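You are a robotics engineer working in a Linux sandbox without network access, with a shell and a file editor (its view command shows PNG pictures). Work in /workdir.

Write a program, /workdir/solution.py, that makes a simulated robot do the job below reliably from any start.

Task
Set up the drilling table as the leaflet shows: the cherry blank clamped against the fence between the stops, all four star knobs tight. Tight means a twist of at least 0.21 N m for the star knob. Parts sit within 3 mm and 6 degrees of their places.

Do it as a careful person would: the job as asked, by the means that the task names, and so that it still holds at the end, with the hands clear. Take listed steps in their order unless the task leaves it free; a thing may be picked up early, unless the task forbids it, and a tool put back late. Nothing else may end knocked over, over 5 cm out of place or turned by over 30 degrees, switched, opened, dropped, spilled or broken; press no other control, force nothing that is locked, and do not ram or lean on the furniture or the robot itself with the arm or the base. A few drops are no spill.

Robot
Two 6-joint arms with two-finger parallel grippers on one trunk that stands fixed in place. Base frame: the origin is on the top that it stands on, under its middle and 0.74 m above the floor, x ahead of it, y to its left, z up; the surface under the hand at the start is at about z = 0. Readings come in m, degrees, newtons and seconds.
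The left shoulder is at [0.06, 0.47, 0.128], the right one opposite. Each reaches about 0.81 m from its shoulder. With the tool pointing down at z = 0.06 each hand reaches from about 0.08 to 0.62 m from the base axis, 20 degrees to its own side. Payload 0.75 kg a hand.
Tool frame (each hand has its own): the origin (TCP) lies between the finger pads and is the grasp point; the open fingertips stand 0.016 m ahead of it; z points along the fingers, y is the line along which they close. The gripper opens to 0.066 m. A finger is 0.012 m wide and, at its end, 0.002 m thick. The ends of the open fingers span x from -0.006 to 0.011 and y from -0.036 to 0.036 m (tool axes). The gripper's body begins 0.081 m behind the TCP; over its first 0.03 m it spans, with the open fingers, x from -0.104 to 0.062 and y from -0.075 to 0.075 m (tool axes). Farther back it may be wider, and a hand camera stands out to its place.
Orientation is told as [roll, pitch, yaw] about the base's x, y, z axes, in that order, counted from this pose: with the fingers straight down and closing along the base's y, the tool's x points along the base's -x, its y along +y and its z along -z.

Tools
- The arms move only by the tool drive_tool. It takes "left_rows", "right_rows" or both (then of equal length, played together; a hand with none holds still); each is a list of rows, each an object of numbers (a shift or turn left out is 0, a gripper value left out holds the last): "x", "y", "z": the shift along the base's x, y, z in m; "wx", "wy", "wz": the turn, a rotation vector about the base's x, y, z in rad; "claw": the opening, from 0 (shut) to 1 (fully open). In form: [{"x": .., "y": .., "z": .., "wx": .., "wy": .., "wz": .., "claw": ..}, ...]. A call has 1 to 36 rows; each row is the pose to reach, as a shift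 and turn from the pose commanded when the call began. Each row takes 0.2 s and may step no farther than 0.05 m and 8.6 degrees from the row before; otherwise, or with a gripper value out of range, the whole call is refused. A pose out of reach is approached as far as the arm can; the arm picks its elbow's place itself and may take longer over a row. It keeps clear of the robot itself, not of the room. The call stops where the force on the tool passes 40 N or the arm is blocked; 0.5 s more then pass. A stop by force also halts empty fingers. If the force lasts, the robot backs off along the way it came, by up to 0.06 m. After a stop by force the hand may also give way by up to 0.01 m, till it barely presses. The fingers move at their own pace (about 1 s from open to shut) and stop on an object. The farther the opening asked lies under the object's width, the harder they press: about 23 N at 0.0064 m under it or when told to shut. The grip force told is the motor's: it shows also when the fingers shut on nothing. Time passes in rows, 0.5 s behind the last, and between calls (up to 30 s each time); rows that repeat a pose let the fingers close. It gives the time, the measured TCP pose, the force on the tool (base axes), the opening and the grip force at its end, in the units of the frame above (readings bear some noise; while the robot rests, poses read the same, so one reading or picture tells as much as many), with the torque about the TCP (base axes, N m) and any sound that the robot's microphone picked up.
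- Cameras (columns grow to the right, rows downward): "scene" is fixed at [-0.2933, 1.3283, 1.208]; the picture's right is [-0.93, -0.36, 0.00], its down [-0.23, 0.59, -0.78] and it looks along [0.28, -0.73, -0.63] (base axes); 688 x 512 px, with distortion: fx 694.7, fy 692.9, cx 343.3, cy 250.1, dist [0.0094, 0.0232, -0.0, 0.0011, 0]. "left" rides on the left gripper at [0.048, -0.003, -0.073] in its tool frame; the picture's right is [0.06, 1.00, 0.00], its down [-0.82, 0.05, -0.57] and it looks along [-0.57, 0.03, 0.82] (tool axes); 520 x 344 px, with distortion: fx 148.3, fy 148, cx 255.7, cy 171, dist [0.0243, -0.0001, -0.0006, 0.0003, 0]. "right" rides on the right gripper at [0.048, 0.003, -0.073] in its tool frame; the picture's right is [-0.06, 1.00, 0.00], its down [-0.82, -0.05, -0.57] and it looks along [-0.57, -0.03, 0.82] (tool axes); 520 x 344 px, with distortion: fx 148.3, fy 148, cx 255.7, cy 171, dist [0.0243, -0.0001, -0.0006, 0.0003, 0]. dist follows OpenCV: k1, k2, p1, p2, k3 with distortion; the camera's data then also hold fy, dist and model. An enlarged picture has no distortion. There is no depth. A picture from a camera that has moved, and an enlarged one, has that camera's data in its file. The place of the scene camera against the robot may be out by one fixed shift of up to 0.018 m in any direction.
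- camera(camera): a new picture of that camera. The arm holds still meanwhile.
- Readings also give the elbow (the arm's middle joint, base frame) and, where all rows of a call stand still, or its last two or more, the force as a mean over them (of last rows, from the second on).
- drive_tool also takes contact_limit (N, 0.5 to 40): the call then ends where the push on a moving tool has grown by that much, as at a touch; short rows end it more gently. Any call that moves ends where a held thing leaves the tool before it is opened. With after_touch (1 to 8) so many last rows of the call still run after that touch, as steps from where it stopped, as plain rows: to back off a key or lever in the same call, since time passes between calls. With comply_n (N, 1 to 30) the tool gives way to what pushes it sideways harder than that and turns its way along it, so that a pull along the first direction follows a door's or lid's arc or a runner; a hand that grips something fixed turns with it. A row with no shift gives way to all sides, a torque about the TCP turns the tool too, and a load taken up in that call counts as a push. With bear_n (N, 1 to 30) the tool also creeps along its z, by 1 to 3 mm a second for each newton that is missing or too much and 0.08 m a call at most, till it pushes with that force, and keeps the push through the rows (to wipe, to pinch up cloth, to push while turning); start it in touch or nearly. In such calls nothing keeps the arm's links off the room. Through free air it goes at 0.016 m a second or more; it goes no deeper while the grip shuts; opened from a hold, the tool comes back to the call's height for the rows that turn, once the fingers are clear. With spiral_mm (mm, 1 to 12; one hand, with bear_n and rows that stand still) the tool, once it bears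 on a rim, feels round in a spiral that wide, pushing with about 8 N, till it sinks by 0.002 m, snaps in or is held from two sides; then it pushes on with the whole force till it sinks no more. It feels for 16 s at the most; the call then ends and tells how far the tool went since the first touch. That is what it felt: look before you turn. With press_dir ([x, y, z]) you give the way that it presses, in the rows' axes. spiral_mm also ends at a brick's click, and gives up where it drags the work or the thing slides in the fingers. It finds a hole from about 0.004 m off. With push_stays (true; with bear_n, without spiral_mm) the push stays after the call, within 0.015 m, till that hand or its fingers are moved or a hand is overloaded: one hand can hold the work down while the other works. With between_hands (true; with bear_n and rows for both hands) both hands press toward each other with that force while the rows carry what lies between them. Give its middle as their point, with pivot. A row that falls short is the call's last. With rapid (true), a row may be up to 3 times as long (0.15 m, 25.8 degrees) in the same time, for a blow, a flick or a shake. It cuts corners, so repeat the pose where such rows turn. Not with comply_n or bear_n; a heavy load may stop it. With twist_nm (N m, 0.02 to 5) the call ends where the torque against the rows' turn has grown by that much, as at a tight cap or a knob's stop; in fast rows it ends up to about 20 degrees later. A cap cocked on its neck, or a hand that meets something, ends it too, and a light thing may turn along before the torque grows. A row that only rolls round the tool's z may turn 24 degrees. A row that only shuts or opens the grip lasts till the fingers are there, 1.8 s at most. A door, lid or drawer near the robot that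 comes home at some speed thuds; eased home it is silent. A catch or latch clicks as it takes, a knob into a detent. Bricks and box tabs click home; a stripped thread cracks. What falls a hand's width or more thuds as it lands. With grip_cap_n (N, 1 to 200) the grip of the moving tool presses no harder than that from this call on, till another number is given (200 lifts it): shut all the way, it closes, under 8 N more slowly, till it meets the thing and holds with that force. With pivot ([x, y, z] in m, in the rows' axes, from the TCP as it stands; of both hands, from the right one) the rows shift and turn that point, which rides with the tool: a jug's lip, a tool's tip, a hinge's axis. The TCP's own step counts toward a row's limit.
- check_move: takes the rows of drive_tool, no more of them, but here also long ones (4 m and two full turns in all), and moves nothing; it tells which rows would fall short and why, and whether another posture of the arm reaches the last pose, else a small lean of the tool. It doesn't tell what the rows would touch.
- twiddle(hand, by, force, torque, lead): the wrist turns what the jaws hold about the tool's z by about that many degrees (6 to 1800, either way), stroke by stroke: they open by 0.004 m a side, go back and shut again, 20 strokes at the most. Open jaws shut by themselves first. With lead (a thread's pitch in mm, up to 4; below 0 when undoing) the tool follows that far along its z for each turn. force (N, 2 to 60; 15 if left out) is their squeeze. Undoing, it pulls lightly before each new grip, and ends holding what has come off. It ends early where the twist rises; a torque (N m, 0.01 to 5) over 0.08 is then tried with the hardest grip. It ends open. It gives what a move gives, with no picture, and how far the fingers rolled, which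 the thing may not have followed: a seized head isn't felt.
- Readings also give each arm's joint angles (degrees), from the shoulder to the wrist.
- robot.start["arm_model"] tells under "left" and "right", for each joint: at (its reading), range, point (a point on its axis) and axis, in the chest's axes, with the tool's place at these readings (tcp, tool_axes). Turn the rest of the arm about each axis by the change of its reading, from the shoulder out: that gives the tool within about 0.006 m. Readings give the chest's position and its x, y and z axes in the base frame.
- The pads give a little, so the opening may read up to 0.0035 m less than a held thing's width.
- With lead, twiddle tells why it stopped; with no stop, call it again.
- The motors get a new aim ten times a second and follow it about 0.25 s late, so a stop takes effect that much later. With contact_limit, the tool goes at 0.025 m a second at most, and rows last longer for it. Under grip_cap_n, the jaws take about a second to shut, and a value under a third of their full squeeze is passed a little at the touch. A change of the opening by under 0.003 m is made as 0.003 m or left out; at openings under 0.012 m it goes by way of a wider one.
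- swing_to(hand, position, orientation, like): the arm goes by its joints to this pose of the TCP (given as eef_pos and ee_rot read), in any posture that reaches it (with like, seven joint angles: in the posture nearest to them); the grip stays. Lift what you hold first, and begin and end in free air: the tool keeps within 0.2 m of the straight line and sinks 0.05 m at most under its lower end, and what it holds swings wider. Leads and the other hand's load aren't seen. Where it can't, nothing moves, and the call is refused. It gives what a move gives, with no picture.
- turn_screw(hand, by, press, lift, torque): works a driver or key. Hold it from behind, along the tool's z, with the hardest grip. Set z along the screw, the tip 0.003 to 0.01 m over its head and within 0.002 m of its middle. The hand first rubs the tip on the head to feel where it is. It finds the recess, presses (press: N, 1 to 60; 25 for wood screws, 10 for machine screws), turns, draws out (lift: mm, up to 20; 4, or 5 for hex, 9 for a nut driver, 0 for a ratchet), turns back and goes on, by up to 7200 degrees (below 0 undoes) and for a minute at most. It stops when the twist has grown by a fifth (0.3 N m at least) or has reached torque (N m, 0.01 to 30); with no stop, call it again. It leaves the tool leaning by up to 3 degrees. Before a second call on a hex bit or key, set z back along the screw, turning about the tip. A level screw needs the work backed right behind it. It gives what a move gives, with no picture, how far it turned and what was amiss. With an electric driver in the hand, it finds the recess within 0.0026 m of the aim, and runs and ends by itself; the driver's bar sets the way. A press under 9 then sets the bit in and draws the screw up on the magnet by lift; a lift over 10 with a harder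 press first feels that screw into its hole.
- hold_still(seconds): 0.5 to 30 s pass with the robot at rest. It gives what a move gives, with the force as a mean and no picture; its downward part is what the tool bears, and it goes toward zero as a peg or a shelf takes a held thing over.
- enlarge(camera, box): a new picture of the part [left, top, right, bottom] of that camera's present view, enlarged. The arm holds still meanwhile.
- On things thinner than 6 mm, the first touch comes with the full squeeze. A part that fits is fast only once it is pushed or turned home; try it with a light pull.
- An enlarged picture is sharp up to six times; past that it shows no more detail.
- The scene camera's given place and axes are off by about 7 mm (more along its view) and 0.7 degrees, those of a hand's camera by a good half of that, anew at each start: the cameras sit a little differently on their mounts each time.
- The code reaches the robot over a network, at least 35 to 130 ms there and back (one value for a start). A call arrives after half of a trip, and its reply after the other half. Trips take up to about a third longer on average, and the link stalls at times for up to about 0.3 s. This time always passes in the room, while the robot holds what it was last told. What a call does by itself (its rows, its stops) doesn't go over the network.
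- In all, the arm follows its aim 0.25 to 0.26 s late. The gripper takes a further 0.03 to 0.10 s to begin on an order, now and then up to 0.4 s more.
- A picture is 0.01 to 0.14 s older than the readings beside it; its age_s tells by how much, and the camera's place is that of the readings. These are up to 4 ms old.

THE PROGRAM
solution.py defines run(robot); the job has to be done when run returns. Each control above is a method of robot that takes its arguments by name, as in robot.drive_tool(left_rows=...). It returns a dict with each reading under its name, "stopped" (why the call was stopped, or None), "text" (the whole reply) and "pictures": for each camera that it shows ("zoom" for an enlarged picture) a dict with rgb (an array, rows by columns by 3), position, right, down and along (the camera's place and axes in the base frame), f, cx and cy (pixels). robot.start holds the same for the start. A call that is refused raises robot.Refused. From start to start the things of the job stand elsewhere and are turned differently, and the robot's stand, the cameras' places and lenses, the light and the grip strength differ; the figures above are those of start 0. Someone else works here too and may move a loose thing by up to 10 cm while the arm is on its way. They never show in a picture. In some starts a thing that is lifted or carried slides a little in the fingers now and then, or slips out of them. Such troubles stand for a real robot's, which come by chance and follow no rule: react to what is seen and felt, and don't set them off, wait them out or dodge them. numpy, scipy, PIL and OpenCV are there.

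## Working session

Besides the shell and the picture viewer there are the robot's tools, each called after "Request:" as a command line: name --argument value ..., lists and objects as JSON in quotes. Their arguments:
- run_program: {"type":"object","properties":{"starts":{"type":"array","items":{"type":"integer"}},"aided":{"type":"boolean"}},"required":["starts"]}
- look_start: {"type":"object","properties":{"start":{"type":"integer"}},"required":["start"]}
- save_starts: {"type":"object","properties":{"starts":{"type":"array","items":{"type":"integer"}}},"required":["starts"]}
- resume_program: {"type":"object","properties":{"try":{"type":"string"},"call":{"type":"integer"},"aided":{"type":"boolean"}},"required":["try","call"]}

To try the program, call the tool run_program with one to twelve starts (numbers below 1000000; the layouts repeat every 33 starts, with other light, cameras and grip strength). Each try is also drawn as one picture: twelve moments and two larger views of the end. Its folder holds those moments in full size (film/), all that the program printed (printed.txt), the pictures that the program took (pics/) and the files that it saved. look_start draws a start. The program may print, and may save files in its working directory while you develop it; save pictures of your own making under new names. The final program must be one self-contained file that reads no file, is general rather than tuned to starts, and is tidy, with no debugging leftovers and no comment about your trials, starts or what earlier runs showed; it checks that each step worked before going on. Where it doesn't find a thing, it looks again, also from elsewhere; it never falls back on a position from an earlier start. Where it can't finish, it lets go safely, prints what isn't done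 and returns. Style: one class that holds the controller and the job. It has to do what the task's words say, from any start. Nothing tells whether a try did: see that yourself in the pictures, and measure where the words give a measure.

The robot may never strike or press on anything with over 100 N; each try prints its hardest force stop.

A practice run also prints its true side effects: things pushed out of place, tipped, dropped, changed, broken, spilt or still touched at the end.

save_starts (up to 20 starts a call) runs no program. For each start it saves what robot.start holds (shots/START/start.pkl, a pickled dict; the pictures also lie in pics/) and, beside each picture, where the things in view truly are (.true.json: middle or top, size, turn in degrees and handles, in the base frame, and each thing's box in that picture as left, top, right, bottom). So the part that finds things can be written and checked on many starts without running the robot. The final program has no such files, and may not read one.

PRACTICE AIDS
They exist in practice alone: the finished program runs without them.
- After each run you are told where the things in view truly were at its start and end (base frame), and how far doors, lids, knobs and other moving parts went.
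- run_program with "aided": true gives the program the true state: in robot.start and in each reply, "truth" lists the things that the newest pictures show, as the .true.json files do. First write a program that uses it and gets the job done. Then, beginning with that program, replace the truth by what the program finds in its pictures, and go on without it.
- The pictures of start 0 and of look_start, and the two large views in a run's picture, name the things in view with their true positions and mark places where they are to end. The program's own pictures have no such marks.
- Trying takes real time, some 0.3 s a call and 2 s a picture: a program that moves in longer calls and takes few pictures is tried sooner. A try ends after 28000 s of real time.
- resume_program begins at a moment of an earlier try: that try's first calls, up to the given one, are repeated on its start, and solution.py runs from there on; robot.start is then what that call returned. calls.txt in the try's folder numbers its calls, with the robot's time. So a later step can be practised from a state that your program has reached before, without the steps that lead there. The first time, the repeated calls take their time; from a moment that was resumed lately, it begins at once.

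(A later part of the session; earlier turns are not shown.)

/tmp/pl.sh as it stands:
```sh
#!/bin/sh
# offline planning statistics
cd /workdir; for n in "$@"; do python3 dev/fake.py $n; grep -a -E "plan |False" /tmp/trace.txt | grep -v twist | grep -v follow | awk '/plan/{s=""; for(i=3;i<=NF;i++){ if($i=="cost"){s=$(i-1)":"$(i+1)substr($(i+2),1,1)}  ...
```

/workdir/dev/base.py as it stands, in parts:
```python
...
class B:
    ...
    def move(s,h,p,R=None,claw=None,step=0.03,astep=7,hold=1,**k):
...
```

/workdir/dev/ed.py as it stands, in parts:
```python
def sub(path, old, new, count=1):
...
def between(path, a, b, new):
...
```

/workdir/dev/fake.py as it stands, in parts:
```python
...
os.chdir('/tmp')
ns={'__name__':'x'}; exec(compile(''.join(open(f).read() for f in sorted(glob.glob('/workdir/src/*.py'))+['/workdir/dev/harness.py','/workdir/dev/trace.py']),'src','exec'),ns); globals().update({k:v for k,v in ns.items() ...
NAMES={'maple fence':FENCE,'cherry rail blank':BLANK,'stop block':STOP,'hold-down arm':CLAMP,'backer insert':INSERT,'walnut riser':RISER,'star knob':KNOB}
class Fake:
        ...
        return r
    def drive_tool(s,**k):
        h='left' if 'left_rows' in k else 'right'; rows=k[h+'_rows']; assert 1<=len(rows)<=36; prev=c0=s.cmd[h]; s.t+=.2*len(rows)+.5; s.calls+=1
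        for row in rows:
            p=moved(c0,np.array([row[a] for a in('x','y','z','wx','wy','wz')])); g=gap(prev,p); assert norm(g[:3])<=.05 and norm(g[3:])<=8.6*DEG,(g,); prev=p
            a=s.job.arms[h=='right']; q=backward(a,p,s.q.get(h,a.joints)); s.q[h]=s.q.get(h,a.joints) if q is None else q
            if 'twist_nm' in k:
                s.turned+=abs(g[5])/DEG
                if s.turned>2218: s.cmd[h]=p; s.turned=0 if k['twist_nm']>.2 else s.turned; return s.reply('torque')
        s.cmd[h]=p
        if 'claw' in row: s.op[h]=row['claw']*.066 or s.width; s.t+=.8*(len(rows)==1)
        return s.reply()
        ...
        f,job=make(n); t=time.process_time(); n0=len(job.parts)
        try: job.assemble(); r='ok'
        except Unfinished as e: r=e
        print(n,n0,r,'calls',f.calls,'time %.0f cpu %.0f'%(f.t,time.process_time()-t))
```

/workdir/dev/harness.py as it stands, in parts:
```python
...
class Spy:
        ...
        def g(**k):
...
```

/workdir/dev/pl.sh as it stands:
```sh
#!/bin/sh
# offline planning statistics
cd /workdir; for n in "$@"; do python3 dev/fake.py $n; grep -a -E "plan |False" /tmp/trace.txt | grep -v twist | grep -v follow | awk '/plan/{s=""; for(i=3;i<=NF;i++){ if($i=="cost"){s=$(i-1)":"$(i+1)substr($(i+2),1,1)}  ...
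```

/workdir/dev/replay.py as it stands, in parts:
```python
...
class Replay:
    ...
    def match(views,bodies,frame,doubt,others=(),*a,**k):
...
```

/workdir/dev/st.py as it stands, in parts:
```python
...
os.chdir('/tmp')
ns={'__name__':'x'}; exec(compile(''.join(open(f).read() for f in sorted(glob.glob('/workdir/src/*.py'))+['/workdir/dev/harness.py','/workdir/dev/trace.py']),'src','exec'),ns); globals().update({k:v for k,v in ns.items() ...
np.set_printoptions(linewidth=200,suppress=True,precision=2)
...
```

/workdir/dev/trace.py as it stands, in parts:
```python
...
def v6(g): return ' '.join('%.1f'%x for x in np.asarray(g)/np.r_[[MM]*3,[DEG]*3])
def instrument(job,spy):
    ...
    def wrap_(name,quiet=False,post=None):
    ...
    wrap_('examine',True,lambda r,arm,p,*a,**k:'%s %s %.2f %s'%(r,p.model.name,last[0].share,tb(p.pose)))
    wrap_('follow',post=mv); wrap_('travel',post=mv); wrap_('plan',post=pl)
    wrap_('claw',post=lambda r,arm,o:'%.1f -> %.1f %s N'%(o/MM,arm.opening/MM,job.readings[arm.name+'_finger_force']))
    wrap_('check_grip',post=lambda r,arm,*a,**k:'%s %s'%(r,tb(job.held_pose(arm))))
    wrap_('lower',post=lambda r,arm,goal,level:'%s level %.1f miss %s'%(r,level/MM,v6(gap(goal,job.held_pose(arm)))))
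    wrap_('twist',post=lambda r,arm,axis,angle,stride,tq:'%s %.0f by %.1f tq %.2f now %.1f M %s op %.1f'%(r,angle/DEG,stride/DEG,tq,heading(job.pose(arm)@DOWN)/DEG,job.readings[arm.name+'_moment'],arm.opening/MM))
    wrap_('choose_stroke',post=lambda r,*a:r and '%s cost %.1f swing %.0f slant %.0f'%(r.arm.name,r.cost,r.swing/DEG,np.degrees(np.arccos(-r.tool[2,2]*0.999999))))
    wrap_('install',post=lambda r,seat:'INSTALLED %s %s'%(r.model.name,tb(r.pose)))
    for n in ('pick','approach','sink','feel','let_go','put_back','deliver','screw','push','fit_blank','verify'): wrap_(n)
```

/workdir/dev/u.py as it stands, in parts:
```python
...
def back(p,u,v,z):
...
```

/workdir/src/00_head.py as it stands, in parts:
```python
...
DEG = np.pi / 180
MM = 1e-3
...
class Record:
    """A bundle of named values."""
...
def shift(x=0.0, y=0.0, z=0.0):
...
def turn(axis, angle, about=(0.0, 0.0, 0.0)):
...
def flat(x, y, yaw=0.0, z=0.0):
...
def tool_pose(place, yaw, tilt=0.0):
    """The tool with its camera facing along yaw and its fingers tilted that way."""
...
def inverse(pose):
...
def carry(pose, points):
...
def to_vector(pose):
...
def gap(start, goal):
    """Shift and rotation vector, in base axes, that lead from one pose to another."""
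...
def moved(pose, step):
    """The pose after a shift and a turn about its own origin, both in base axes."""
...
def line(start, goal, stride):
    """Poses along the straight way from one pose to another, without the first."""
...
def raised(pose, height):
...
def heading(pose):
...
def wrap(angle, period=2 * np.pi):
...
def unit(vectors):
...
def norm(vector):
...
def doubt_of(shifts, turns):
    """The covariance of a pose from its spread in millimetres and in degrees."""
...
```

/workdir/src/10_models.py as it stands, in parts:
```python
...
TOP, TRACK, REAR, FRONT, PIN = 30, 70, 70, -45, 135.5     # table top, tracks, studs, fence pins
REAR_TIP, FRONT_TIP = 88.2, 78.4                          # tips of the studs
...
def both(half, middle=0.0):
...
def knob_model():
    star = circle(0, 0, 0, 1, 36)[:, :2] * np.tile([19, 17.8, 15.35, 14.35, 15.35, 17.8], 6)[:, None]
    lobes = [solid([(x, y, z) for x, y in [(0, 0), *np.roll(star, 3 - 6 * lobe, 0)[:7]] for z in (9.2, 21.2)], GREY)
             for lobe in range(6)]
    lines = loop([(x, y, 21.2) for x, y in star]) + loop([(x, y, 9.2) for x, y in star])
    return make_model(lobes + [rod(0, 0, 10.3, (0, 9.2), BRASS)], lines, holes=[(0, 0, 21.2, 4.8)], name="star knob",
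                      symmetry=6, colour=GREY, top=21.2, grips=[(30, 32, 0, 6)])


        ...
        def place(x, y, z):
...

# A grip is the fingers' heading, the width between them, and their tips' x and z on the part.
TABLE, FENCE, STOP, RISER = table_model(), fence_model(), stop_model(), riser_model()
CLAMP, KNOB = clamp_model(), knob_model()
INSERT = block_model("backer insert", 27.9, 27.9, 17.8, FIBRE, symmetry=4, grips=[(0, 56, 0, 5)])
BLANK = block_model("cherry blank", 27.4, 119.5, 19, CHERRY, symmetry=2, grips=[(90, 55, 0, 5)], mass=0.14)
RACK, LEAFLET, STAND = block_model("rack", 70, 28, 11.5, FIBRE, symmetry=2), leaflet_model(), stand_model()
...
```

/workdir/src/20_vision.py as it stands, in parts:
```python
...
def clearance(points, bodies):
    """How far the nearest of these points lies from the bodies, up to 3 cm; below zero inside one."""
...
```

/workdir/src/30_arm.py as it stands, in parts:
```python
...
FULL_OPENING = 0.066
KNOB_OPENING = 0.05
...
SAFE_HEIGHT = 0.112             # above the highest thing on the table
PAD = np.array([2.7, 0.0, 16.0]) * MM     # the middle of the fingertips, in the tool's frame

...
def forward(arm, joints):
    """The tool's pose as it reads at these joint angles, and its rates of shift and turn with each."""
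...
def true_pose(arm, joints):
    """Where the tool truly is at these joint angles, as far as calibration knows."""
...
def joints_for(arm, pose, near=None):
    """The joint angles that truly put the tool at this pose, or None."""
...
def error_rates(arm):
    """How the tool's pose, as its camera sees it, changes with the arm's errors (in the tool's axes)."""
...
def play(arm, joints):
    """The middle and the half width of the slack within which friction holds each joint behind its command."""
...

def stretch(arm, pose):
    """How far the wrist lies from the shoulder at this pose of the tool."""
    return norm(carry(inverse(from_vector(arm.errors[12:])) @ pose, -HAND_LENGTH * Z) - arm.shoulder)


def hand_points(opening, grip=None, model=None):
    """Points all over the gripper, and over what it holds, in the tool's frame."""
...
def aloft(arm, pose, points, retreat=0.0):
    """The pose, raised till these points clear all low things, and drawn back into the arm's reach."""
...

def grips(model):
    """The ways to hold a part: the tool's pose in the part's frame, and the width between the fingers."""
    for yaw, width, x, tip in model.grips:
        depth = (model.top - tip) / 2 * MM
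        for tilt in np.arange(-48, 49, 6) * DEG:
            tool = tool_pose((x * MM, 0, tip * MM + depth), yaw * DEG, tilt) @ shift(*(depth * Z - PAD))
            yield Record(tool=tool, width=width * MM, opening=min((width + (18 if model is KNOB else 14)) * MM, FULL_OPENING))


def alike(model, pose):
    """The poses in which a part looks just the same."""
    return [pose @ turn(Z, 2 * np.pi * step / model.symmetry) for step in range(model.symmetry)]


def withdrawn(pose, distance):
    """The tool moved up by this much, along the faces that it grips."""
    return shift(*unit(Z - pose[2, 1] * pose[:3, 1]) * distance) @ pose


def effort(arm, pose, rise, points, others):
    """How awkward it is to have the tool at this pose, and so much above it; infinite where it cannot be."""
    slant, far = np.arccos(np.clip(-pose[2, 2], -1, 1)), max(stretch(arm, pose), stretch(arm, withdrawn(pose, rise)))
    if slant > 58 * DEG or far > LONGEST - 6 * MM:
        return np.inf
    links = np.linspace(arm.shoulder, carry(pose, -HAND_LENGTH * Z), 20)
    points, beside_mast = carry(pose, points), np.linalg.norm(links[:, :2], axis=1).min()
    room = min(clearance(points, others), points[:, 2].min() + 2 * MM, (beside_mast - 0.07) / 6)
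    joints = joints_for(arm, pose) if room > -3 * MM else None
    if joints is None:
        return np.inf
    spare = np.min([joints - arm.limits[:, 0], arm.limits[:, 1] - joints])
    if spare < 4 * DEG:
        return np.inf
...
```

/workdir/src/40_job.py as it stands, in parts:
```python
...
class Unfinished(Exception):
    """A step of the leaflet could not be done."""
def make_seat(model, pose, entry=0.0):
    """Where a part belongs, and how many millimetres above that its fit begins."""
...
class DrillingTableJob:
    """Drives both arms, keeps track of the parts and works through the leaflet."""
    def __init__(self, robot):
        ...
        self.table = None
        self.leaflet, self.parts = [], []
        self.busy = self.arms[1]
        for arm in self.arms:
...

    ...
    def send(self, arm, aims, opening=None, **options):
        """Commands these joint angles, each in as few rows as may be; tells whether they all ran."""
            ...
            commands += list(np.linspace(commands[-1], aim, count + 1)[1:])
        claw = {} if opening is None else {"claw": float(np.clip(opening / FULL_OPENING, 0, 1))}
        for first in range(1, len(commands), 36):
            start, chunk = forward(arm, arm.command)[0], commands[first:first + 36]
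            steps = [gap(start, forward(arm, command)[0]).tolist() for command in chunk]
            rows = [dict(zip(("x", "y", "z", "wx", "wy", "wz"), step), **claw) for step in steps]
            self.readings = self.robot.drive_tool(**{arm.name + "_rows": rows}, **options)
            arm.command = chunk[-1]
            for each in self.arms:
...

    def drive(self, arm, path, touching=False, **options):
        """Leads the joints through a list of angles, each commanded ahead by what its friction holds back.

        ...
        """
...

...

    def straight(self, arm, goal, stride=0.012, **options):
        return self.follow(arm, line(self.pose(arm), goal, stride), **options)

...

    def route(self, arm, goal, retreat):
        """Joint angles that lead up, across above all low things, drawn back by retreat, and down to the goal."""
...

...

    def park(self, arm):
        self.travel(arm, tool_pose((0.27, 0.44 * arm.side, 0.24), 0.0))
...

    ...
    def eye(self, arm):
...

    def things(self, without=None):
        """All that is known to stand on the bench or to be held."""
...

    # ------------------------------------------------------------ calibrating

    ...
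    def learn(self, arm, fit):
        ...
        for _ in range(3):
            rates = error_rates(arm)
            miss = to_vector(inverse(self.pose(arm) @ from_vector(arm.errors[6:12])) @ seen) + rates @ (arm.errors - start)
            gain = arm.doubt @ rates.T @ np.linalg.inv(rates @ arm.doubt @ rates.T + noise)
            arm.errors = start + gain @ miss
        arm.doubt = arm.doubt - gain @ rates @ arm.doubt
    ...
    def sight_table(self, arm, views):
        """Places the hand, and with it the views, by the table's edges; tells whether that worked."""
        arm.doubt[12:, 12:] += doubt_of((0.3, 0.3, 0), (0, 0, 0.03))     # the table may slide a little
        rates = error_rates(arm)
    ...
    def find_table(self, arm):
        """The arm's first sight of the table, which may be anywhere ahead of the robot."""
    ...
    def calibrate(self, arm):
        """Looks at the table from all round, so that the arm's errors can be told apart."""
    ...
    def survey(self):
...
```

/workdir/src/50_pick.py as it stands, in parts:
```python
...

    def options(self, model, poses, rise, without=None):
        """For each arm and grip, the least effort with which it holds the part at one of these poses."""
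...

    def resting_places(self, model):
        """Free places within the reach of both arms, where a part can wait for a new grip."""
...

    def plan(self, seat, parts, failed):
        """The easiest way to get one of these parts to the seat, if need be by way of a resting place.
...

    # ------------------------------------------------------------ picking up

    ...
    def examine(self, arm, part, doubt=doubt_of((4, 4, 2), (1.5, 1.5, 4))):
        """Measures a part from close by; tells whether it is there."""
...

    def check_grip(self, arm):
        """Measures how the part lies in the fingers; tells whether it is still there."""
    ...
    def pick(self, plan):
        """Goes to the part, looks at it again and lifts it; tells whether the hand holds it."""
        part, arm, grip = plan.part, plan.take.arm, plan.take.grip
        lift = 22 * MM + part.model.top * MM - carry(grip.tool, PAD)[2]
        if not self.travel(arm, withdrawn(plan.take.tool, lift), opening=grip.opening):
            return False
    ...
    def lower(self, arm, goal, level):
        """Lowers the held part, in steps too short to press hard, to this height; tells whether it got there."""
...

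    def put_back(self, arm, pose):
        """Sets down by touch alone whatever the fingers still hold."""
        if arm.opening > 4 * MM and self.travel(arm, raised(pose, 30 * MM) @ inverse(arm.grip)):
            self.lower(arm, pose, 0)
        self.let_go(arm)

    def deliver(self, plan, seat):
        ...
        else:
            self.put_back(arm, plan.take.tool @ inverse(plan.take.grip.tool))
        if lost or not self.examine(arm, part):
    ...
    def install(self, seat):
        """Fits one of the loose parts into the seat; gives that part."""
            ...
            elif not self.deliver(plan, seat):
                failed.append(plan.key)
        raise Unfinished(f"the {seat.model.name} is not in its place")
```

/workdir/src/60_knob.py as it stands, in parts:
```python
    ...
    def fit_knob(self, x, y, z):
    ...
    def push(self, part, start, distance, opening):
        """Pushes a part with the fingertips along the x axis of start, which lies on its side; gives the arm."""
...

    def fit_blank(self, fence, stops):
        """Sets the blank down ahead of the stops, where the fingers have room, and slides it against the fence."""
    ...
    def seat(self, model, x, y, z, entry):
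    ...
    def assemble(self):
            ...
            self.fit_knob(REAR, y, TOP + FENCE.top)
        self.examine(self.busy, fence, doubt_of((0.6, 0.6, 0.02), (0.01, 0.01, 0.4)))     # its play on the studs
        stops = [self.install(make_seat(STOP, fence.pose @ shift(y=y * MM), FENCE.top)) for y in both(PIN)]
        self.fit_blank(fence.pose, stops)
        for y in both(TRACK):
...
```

```bash
cd /workdir && cp -r src /tmp/src_before_oracle && cat > /tmp/e.py <<'E'
import sys; sys.path.insert(0,'/workdir/dev')
from ed import *
# landmarks
sub('40_job.py','''        self.leaflet, self.parts = [], []
''','''        self.leaflet, self.parts, self.landmarks = [], [], []
''')
between('40_job.py','    def things(self, without=None):','    # ------------------------------------------------------------ calibrating','''    def things(self, *without):
        """All that is known to stand on the bench or to be held."""
        for arm in self.arms:
            if arm.held:
                arm.held.pose = self.pose(arm) @ arm.grip
        bodies = [(part.model, part.pose) for part in self.parts if part not in without]
        return bodies + self.leaflet + ([] if TABLE in without else [(TABLE, self.table)])

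''')
sub('40_job.py','''        """Places the hand, and with it the views, by the table's edges; tells whether that worked."""
''','''        """Places the hand and its views by the edges of the table and of what is fast on it; tells whether that worked."""
''')
sub('40_job.py','''        rates = error_rates(arm)
        for doubt in (doubt_of(1.2, 0.3), doubt_of(6, 1.5)):
            fit = match(views, [(TABLE, self.table)], self.pose(arm), 4 * rates @ arm.doubt @ rates.T + doubt, self.things(TABLE))
''','''        bodies = [(TABLE, self.table)] + [(part.model, part.pose) for part in self.landmarks]
        rates, others = error_rates(arm), self.things(TABLE, *self.landmarks)
        for doubt in (doubt_of(1.2, 0.3), doubt_of(6, 1.5)):
            fit = match(views, bodies, self.pose(arm), 4 * rates @ arm.doubt @ rates.T + doubt, others)
''')
sub('60_knob.py','''     # its play on the studs
''','''     # its play on the studs
        self.landmarks.append(fence)
''')
# oracle
sub('30_arm.py','''def stretch(arm, pose):''','''def lead(arm, path):
    """The commands that take the joints through a list of angles, each ahead by what its friction holds back.

    They end in the middle of the slack, where the arm rests without creeping.
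    """
    commands, anchor, ways = [], arm.joints, np.zeros(6)
    for joints in path:
        middle, half = play(arm, joints)
        moving = np.abs(joints - anchor) > 0.04 * DEG
        ways, anchor = np.where(moving, np.sign(joints - anchor), ways), np.where(moving, joints, anchor)
        if not commands:
            commands.append(arm.joints + middle + 0.8 * ways * half)
        commands.append(joints + middle + ways * half)
    return commands + commands[-1:] * 4 + [path[-1] + middle]


def rows_for(arm, commands, opening):
    """These joint angles as the rows of a move."""
    start = forward(arm, arm.command)[0]
    claw = {} if opening is None else {"claw": float(np.clip(opening / FULL_OPENING, 0, 1))}
    steps = [gap(start, forward(arm, command)[0]).tolist() for command in commands]
    return {arm.name + "_rows": [dict(zip(("x", "y", "z", "wx", "wy", "wz"), step), **claw) for step in steps]}


def path_through(arm, poses, joints):
    """The joint angles for poses that lie close together, beginning near these; None if one is out of reach."""
    path = []
    for pose in poses:
        joints = joints_for(arm, pose, joints)
        if joints is None:
            return None
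        path.append(joints)
    return path


def stretch(arm, pose):''')
between('40_job.py','        claw = {} if opening is None','            arm.command = chunk[-1]','''        for first in range(1, len(commands), 36):
            chunk = commands[first:first + 36]
            self.readings = self.robot.drive_tool(**rows_for(arm, chunk, opening), **options)
''')
between('40_job.py','    def drive(self, arm, path','    def straight(','''    def allows(self, arm, path, opening):
        """Asks the robot whether the arm could follow this path without meeting the robot's own body."""
        commands = lead(arm, path)
        del commands[-5:-1]
        while len(commands) > 36:
            del commands[:len(commands) - 16:2]
        return not any("fall short" in key for key in self.robot.check_move(**rows_for(arm, commands, opening)))

    def drive(self, arm, path, touching=False, **options):
        """Leads the joints through a list of angles; tells whether nothing stopped them."""
        commands = lead(arm, path)
        if "twist_nm" in options:     # a stop by torque takes its axis from the first row, which has to be a plain turn
            commands[0] = arm.command + (path[0] - arm.joints) / 2
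        if not self.send(arm, commands, **options):
            return False
        if not touching:
            arm.moves += 1
            arm.command = arm.command + max(1 / arm.moves, 0.35) * (arm.joints - path[-1])
        return True

    def follow(self, arm, poses, **options):
        """Moves the tool through poses that lie close together."""
        path = path_through(arm, poses, arm.joints)
        return path is not None and self.drive(arm, path, **options)

''')
between('40_job.py','    def route(self, arm, goal, retreat):','    def park(','''    def route(self, arm, goal):
        """Joint angles that lead up, across above all low things, around the tall ones, and down to the goal."""
        start, points = self.pose(arm), hand_points(arm.opening, arm.grip, arm.held and arm.held.model)
        for retreat in np.arange(0, 0.25, 0.04):
            ends = [joints_for(arm, aloft(arm, pose, points, retreat)) for pose in (start, goal)]
            if ends[0] is None or ends[1] is None:
                continue
            poses = [true_pose(arm, joints) for joints in ends]
            count = int(max(norm(gap(*poses)[:3]) / 0.025, np.abs(ends[1] - ends[0]).max() / (5 * DEG))) + 2
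            across = [aloft(arm, true_pose(arm, joints), points) for joints in np.linspace(*ends, count)]
            path = path_through(arm, line(start, poses[0], 0.025) + across[1:] + line(poses[1], goal, 0.025), arm.joints)
            if path:
                tall = [(STAND, np.eye(4))] + self.leaflet
                room = [clearance(carry(true_pose(arm, joints), points), tall) for joints in [arm.joints] + path]
                if min(room) > min(20 * MM, room[0] - 3 * MM, room[-1] - 3 * MM):
                    return path
        return None

    def call_on(self, arm):
        """Gets the other arm out of this one's way."""
        if self.busy not in (None, arm):
            self.park(self.busy)
        arm.trim = np.zeros(6)

    def travel(self, arm, goal, **options):
        """Goes to a pose through free air."""
        self.call_on(arm)
        self.busy, path = arm, self.route(arm, goal)
        return path is not None and self.drive(arm, path, **options)

''')
sub('10_models.py','grips=[(30, 32, 0, 6)])','grips=[(30, 32, 0, 6), (0, 38, 0, 6, 3)])')
sub('10_models.py',"# A grip is the fingers' heading, the width between them, and their tips' x and z on the part.","# A grip is the fingers' heading, the width between them, their tips' x and z on the part, and any extra effort.")
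between('30_arm.py','def grips(model):','def alike(','''def grips(model):
    """The ways to hold a part: the tool's pose in the part's frame, and the width between the fingers."""
    for yaw, width, x, tip, *extra in model.grips:
        depth, opening = (model.top - tip) / 2 * MM, KNOB_OPENING if model is KNOB else min((width + 14) * MM, FULL_OPENING)
        for tilt in np.arange(-48, 49, 6) * DEG:
            tool = tool_pose((x * MM, 0, tip * MM + depth), yaw * DEG, tilt) @ shift(*(depth * Z - PAD))
            yield Record(tool=tool, width=width * MM, opening=opening, cost=sum(extra), lift=(22 + model.top - tip) * MM)


''')
between('30_arm.py','def withdrawn(','def effort(','''def withdrawn(pose, distance):
    """The tool moved up by this much along the faces that it grips; beside one of the robot's posts, along its fingers."""
    if np.linalg.norm(POSTS - pose[:2, 3], axis=1).min() < 0.16:
        return pose @ shift(z=distance / min(pose[2, 2], -0.5))
    return shift(*unit(Z - pose[2, 1] * pose[:3, 1]) * distance) @ pose


''')
sub('30_arm.py','''PAD = np''','''POSTS = np.array([[0.0, 0.0], [0.06, 0.47], [0.06, -0.47]])     # the robot's mast and the pedestals of its arms
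PAD = np''')
between('50_pick.py','    def options(self','    def resting_places(','''    def options(self, model, poses, rise, *without):
        """The arms and grips that can hold a part at any of these poses, each with its effort."""
        others, found = self.things(*without) + [(STAND, np.eye(4))], []
        for number, grip in enumerate(grips(model)):
            points = hand_points(grip.opening)
            found += [Record(cost=effort(arm, pose @ grip.tool, rise, points, others), key=(arm.name, number), arm=arm,
                             grip=grip, tool=pose @ grip.tool) for arm in self.arms for pose in poses]
        return sorted((option for option in found if option.cost < np.inf), key=lambda option: option.cost)

    def efforts(self, model, poses, rise):
        """For each arm and grip, the least effort with which it holds a part at one of these poses."""
        return {option.key: option.cost for option in self.options(model, poses, rise)[::-1]}

''')
between('50_pick.py','    def plan(self','    # ------------------------------------------------------------ picking up','''    def can_take(self, arm, tool, lift, opening):
        """Whether the arm gets to this pose from above, and back."""
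        self.call_on(arm)
        above = withdrawn(tool, lift)
        path = self.route(arm, above)
        dip = path and path_through(arm, line(above, tool, 10 * MM) + line(tool, above, 10 * MM), path[-1])
        return bool(dip) and self.allows(arm, path + dip, opening)

    def plan(self, seat, parts, failed):
        """The easiest way to get one of these parts to the seat, if need be by way of a resting place.

        failed lists the arms and grips that have let the job down; they count as harder.
        """
        model = seat.model
        ends = self.efforts(model, seat.poses, seat.entry + 6 * MM)
        takes = [(part, take) for part in parts for take in self.options(model, alike(model, part.pose), 45 * MM, part)]

        def plans():
            for part, take in takes:
                cost = take.cost + take.grip.cost + sum((take.key[0] == key[0]) + 2 * (take.key == key) for key in failed)
                yield Record(cost=cost + 1.5 * ends.get(take.key, np.inf), part=part, take=take, via=None)
                for pose, rests, onward in halts:
                    yield Record(cost=cost + rests.get(take.key, np.inf) + onward + 6, part=part, take=take, via=pose)

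        halts, refused = [], []
        for limit in (15, 1000):
            for plan in sorted(plans(), key=lambda each: each.cost):
                take = plan.take
                if plan.cost < limit and take not in refused:
                    if self.can_take(take.arm, take.tool, take.grip.lift, take.grip.opening):
                        return plan
                    refused.append(take)
            for pose in [] if halts or not takes else self.resting_places(model):
                rests = self.efforts(model, alike(model, pose), 45 * MM)
                halts.append((pose, rests, min((rests[key] + 1.5 * ends[key] for key in rests if key in ends), default=np.inf)))
        return None

''')
sub('50_pick.py','''        part, arm, grip = plan.part, plan.take.arm, plan.take.grip
        lift = 22 * MM + part.model.top * MM - carry(grip.tool, PAD)[2]
''','''        part, arm, grip, lift = plan.part, plan.take.arm, plan.take.grip, plan.take.grip.lift
''')
sub('50_pick.py','failed.append(plan.key)','failed.append(plan.take.key)')
E
python3 /tmp/e.py && sed -n '/def pick/,/putting down/p' src/50_pick.py && python3 - <<'E'
import sys; sys.path.insert(0,'/workdir/dev')
from st import *
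for m in (KNOB,STOP,RISER,CLAMP,INSERT,BLANK,FENCE):
    print(m.name,[ (round(g.lift/MM,1), round((22*MM+m.top*MM-carry(g.tool,PAD)[2])/MM,1)) for g in list(grips(m))[0:17:4]])
E
```

```text
    def pick(self, plan):
        """Goes to the part, looks at it again and lifts it; tells whether the hand holds it."""
        part, arm, grip, lift = plan.part, plan.take.arm, plan.take.grip, plan.take.grip.lift
        if not self.travel(arm, withdrawn(plan.take.tool, lift), opening=grip.opening):
            return False
        if not self.examine(arm, part):
            self.survey()
            return False
        tool = nearest([pose @ grip.tool for pose in alike(part.model, part.pose)], plan.take.tool)
        change = gap(plan.take.tool, tool)
        if norm(change[:3]) > 12 * MM or norm(change[3:]) > 12 * DEG:
            return False
        self.settle(arm, withdrawn(tool, lift - 14 * MM), 1.5 * MM)
        self.straight(arm, tool, 6 * MM)
        if norm(gap(self.pose(arm), tool)[:3]) > 2.5 * MM:
            self.straight(arm, tool, touching=True)
        if norm(gap(self.pose(arm), tool)[:3]) < 6 * MM:
            self.claw(arm, 0.0)
            arm.held, arm.width, arm.grip = part, grip.width, inverse(grip.tool)
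            if abs(arm.opening - grip.width) < 7 * MM:
                self.straight(arm, withdrawn(tool, 35 * MM))
                if self.check_grip(arm):
                    return True
                if abs(arm.opening - grip.width) < 7 * MM:
                    self.straight(arm, tool)
            arm.held = None
            self.claw(arm, grip.opening)
        self.straight(arm, withdrawn(tool, lift))
        return False

    # ------------------------------------------------------------ putting down
star knob [(37.2, np.float64(34.7)), (37.2, np.float64(36.5)), (37.2, np.float64(37.2)), (37.2, np.float64(36.5)), (37.2, np.float64(34.7))]
stop block [(32.0, np.float64(30.3)), (32.0, np.float64(31.6)), (32.0, np.float64(32.0)), (32.0, np.float64(31.6)), (32.0, np.float64(30.3))]
walnut riser [(41.0, np.float64(37.9)), (41.0, np.float64(40.2)), (41.0, np.float64(41.0)), (41.0, np.float64(40.2)), (41.0, np.float64(37.9))]
hold-down arm [(34.0, np.float64(32.0)), (34.0, np.float64(33.5)), (34.0, np.float64(34.0)), (34.0, np.float64(33.5)), (34.0, np.float64(32.0))]
backer insert [(34.8, np.float64(32.7)), (34.8, np.float64(34.2)), (34.8, np.float64(34.8)), (34.8, np.float64(34.2)), (34.8, np.float64(32.7))]
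cherry blank [(36.0, np.float64(33.7)), (36.0, np.float64(35.4)), (36.0, np.float64(36.0)), (36.0, np.float64(35.4)), (36.0, np.float64(33.7))]
maple fence [(45.0, np.float64(41.2)), (45.0, np.float64(44.0)), (45.0, np.float64(45.0)), (45.0, np.float64(44.0)), (45.0, np.float64(41.2))]
```

```bash
cd /workdir && cat > /tmp/e.py <<'E'
import sys; sys.path.insert(0,'/workdir/dev')
from ed import *
between('60_knob.py','    def fit_blank(self',None,'''    def blank_home(self):
        """Where the blank belongs: against the fence, midway between the stops."""
        fence = self.fitted(FENCE)[0].pose
        sideways = np.mean([carry(inverse(fence), stop.pose[:3, 3])[1] for stop in self.fitted(STOP)])
        return fence @ shift(-FENCE.corners[:, 0].max() - BLANK.corners[:, 0].max(), sideways)

    def lies_home(self, blank):
        miss = inverse(self.blank_home()) @ blank.pose
        return miss[0, 3] - abs(wrap(heading(miss), np.pi)) * BLANK.corners[:, 1].max() > -2 * MM

    def slide_home(self, blank):
        """Pushes the blank in between the stops till it is seen to lie against the fence."""
        home, (half_x, half_y, _) = self.blank_home(), BLANK.corners.max(0)
        for _ in range(4):
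            short = -(inverse(home) @ blank.pose)[0, 3]
            arm = self.push(blank, home @ shift(-short - half_x), short + 3 * MM, FULL_OPENING)
            for pose in (blank.pose, *(blank.pose @ turn(Z, yaw * DEG) for yaw in (-4, 4))):
                blank.pose = pose
                if self.examine(arm, blank):
                    break
            else:
                self.look_over(blank)
            if self.lies_home(blank):
                return
            miss = inverse(home) @ blank.pose
            skew = wrap(heading(miss), np.pi)
            if abs(skew) > 1.2 * DEG:     # a corner has caught on a stop
                side = np.sign(skew)
                end = home @ flat(*miss[:2, 3], skew) @ flat(-4 * MM, side * half_y, -side * np.pi / 2)
                self.examine(self.push(blank, end, max(side * miss[1, 3], 0) + 1.5 * MM, 0.0), blank)
        raise Unfinished("the blank does not lie against the fence")

    # ------------------------------------------------------------ the leaflet's steps

    def seat(self, model, x, y, z, entry):
        return make_seat(model, self.table @ shift(x * MM, y * MM, z * MM), entry)

    def fitted(self, model):
        return [part for part in self.parts if part.model is model and part.fitted]

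    def prepare(self):
        for arm in self.arms:
            if not (self.find_table(arm) and self.calibrate(arm)):
                raise Unfinished("the drilling table was not found")
        self.survey()

    def fit_insert(self):
        self.install(self.seat(INSERT, 20, 0, TOP - 18, 18))

    def fit_fence(self):
        seat = self.seat(FENCE, REAR, 0, TOP, REAR_TIP - TOP)
        self.install(seat).pose = seat.poses[0]

    def tighten_fence(self):
        for y in both(TRACK):
            self.fit_knob(REAR, y, TOP + FENCE.top)
        self.examine(self.busy, self.fitted(FENCE)[0], doubt_of((0.6, 0.6, 0.02), (0.01, 0.01, 0.4)))     # its play on the studs
        self.landmarks = self.fitted(FENCE)

    def fit_stops(self):
        for y in both(PIN):
            self.install(make_seat(STOP, self.fitted(FENCE)[0].pose @ shift(y=y * MM), FENCE.top))

    def fit_blank(self):
        """The blank is set down ahead of the stops, where the fingers have room, and slid from there."""
        self.slide_home(self.install(make_seat(BLANK, self.blank_home() @ shift(-27 * MM))))

    def fit_risers(self):
        for y in both(TRACK):
            self.install(self.seat(RISER, FRONT, y, TOP - 5, FRONT_TIP - TOP + 5))

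    def fit_clamps(self):
        for y in both(TRACK):
            self.install(self.seat(CLAMP, FRONT, y, TOP + BLANK.top, FRONT_TIP - TOP - BLANK.top))

    def tighten_clamps(self):
        blank = self.fitted(BLANK)[0]
        if self.look_over(blank) and not self.lies_home(blank):
            self.slide_home(blank)
        for y in both(TRACK):
            self.fit_knob(FRONT, y, TOP + BLANK.top + CLAMP.top)

    def check_result(self):
        blank = self.fitted(BLANK)[0]
        if not (self.look_over(blank) and self.lies_home(blank)):
            raise Unfinished("the clamped blank is not seen to lie against the fence")

    def stand_down(self):
        """Sets down whatever is still held and takes the hands away."""
        for arm in self.arms:
            if arm.held:
                self.put_back(arm)
        if self.busy:
            self.send(self.busy, [self.busy.command], max(self.busy.opening, KNOB_OPENING))
            self.park(self.busy)

    def work(self):
        steps = {"find the table and the parts": self.prepare, "fit the backer insert": self.fit_insert,
                 "fit the fence": self.fit_fence, "tighten the fence's knobs": self.tighten_fence,
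                 "fit the stops": self.fit_stops, "lay the blank against the fence": self.fit_blank,
                 "fit the risers": self.fit_risers, "fit the hold-down arms": self.fit_clamps,
                 "tighten the arms' knobs": self.tighten_clamps, "check the result": self.check_result}
        try:
            for name in list(steps):
                steps[name]()
                del steps[name]
            print("The drilling table is set up.")
        except (Unfinished, ValueError, self.robot.Refused) as trouble:
            print(f"Stopped: {trouble}. Not done: {'; '.join(steps)}.")
        self.stand_down()


def run(robot):
    DrillingTableJob(robot).work()
''')
sub('50_pick.py','''    def check_grip(self, arm):''','''    def look_over(self, part):
        """Measures a part on the table from a good viewpoint, if need be with the other arm too."""
        for arm in sorted(self.arms, key=lambda arm: arm is not self.busy):
            outward = part.pose[:2, 3] - arm.shoulder[:2]
            bearing = np.arctan2(outward[1], outward[0])
            place = carry(flat(*arm.shoulder[:2], bearing), (min(norm(outward) - 0.1, 0.52), 0, 0.135))
            if self.travel(arm, tool_pose(place, bearing / 2, 10 * DEG), opening=FULL_OPENING) and self.examine(arm, part):
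                return True
        return False

    def check_grip(self, arm):''')
sub('50_pick.py','''    def put_back(self, arm, pose):
        """Sets down by touch alone whatever the fingers still hold."""
        if arm.opening > 4 * MM and self.travel(arm, raised(pose, 30 * MM) @ inverse(arm.grip)):
            self.lower(arm, pose, 0)
''','''    def put_back(self, arm):
        """Sets down by touch alone whatever the fingers still hold, where it came from."""
        if arm.opening > 4 * MM and self.travel(arm, raised(arm.source, 30 * MM) @ inverse(arm.grip)):
            self.lower(arm, arm.source, 0)
''')
sub('50_pick.py','self.put_back(arm, plan.take.tool @ inverse(plan.take.grip.tool))','self.put_back(arm)')
sub('50_pick.py','''            arm.held, arm.width, arm.grip = part, grip.width, inverse(grip.tool)
''','''            arm.held, arm.width, arm.grip, arm.source = part, grip.width, inverse(grip.tool), tool @ inverse(grip.tool)
''')
E
python3 /tmp/e.py
cat > dev/x8.py <<'E'
def experiment(robot):
    job=DrillingTableJob(robot); instrument(job,robot)
    job.work()
E
python3 - <<'E'
p='/workdir/dev/trace.py'; s=open(p).read()
s=s.replace("'fit_blank','verify'): wrap_(n)","'slide_home','look_over','lies_home'): wrap_(n)\n    wrap_('allows',post=lambda r,arm,path,o:'%s %s'%(r,v6(to_vector(true_pose(arm,path[-1])))))")
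open(p,'w').write(s)
p='/workdir/dev/fake.py'; s=open(p).read()
s=s.replace("    def drive_tool(s,**k):","""    def check_move(s,**k):
        h='left' if 'left_rows' in k else 'right'; rows=k[h+'_rows']; assert 1<=len(rows)<=36; s.checks=getattr(s,'checks',0)+1
        for row in rows:
            p=moved(s.cmd[h],np.array([row[a] for a in('x','y','z','wx','wy','wz')]))
            for d,r in ((0,.12),(.06,.14)):
                q=carry(p,-d*Z)
                if q[2]<.16 and np.linalg.norm(POSTS[1:]-q[:2],axis=1).min()<r: return {h+' hand would fall short':1}
        return {}
    def drive_tool(s,**k):""")
s=s.replace("""        try: job.assemble(); r='ok'
        except Unfinished as e: r=e
""","""        job.prepare=lambda:None; job.work(); r=f.checks
""")
open(p,'w').write(s)
E
./mk.sh x8 && (sh dev/pl.sh 7 17 & sleep 1; wait)
```

```text
The drilling table is set up.
7 13 14 calls 539 time 1654 cpu 42
insert:10.7l/12* insert:1.7r/0 fence:5.6r/18 knob:0.1r/0 knob:8.2r/24 block:3.2r/0 block:5.8l/0 blank:9.8l/12 riser:0.5r/0 riser:5.7r/18 arm:1.6r/0 arm:9.0r/24 knob:0.2r/0 knob:5.0r/12 
The drilling table is set up.
17 13 17 calls 668 time 1929 cpu 70
insert:2.9l/0 fence:8.0l/24 knob:8.0r/24 knob:7.9r/0* knob:1.7l/6 block:18.5l/0* block:12.2r/18 block:3.0l/0 blank:2.5l/0 riser:4.1r/6 riser:7.4r/0* riser:1.1l/0 arm:6.8r/18 arm:8.3r/0* arm:1.7l/0 knob:2.7r/6 knob:12.7r/42 
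```

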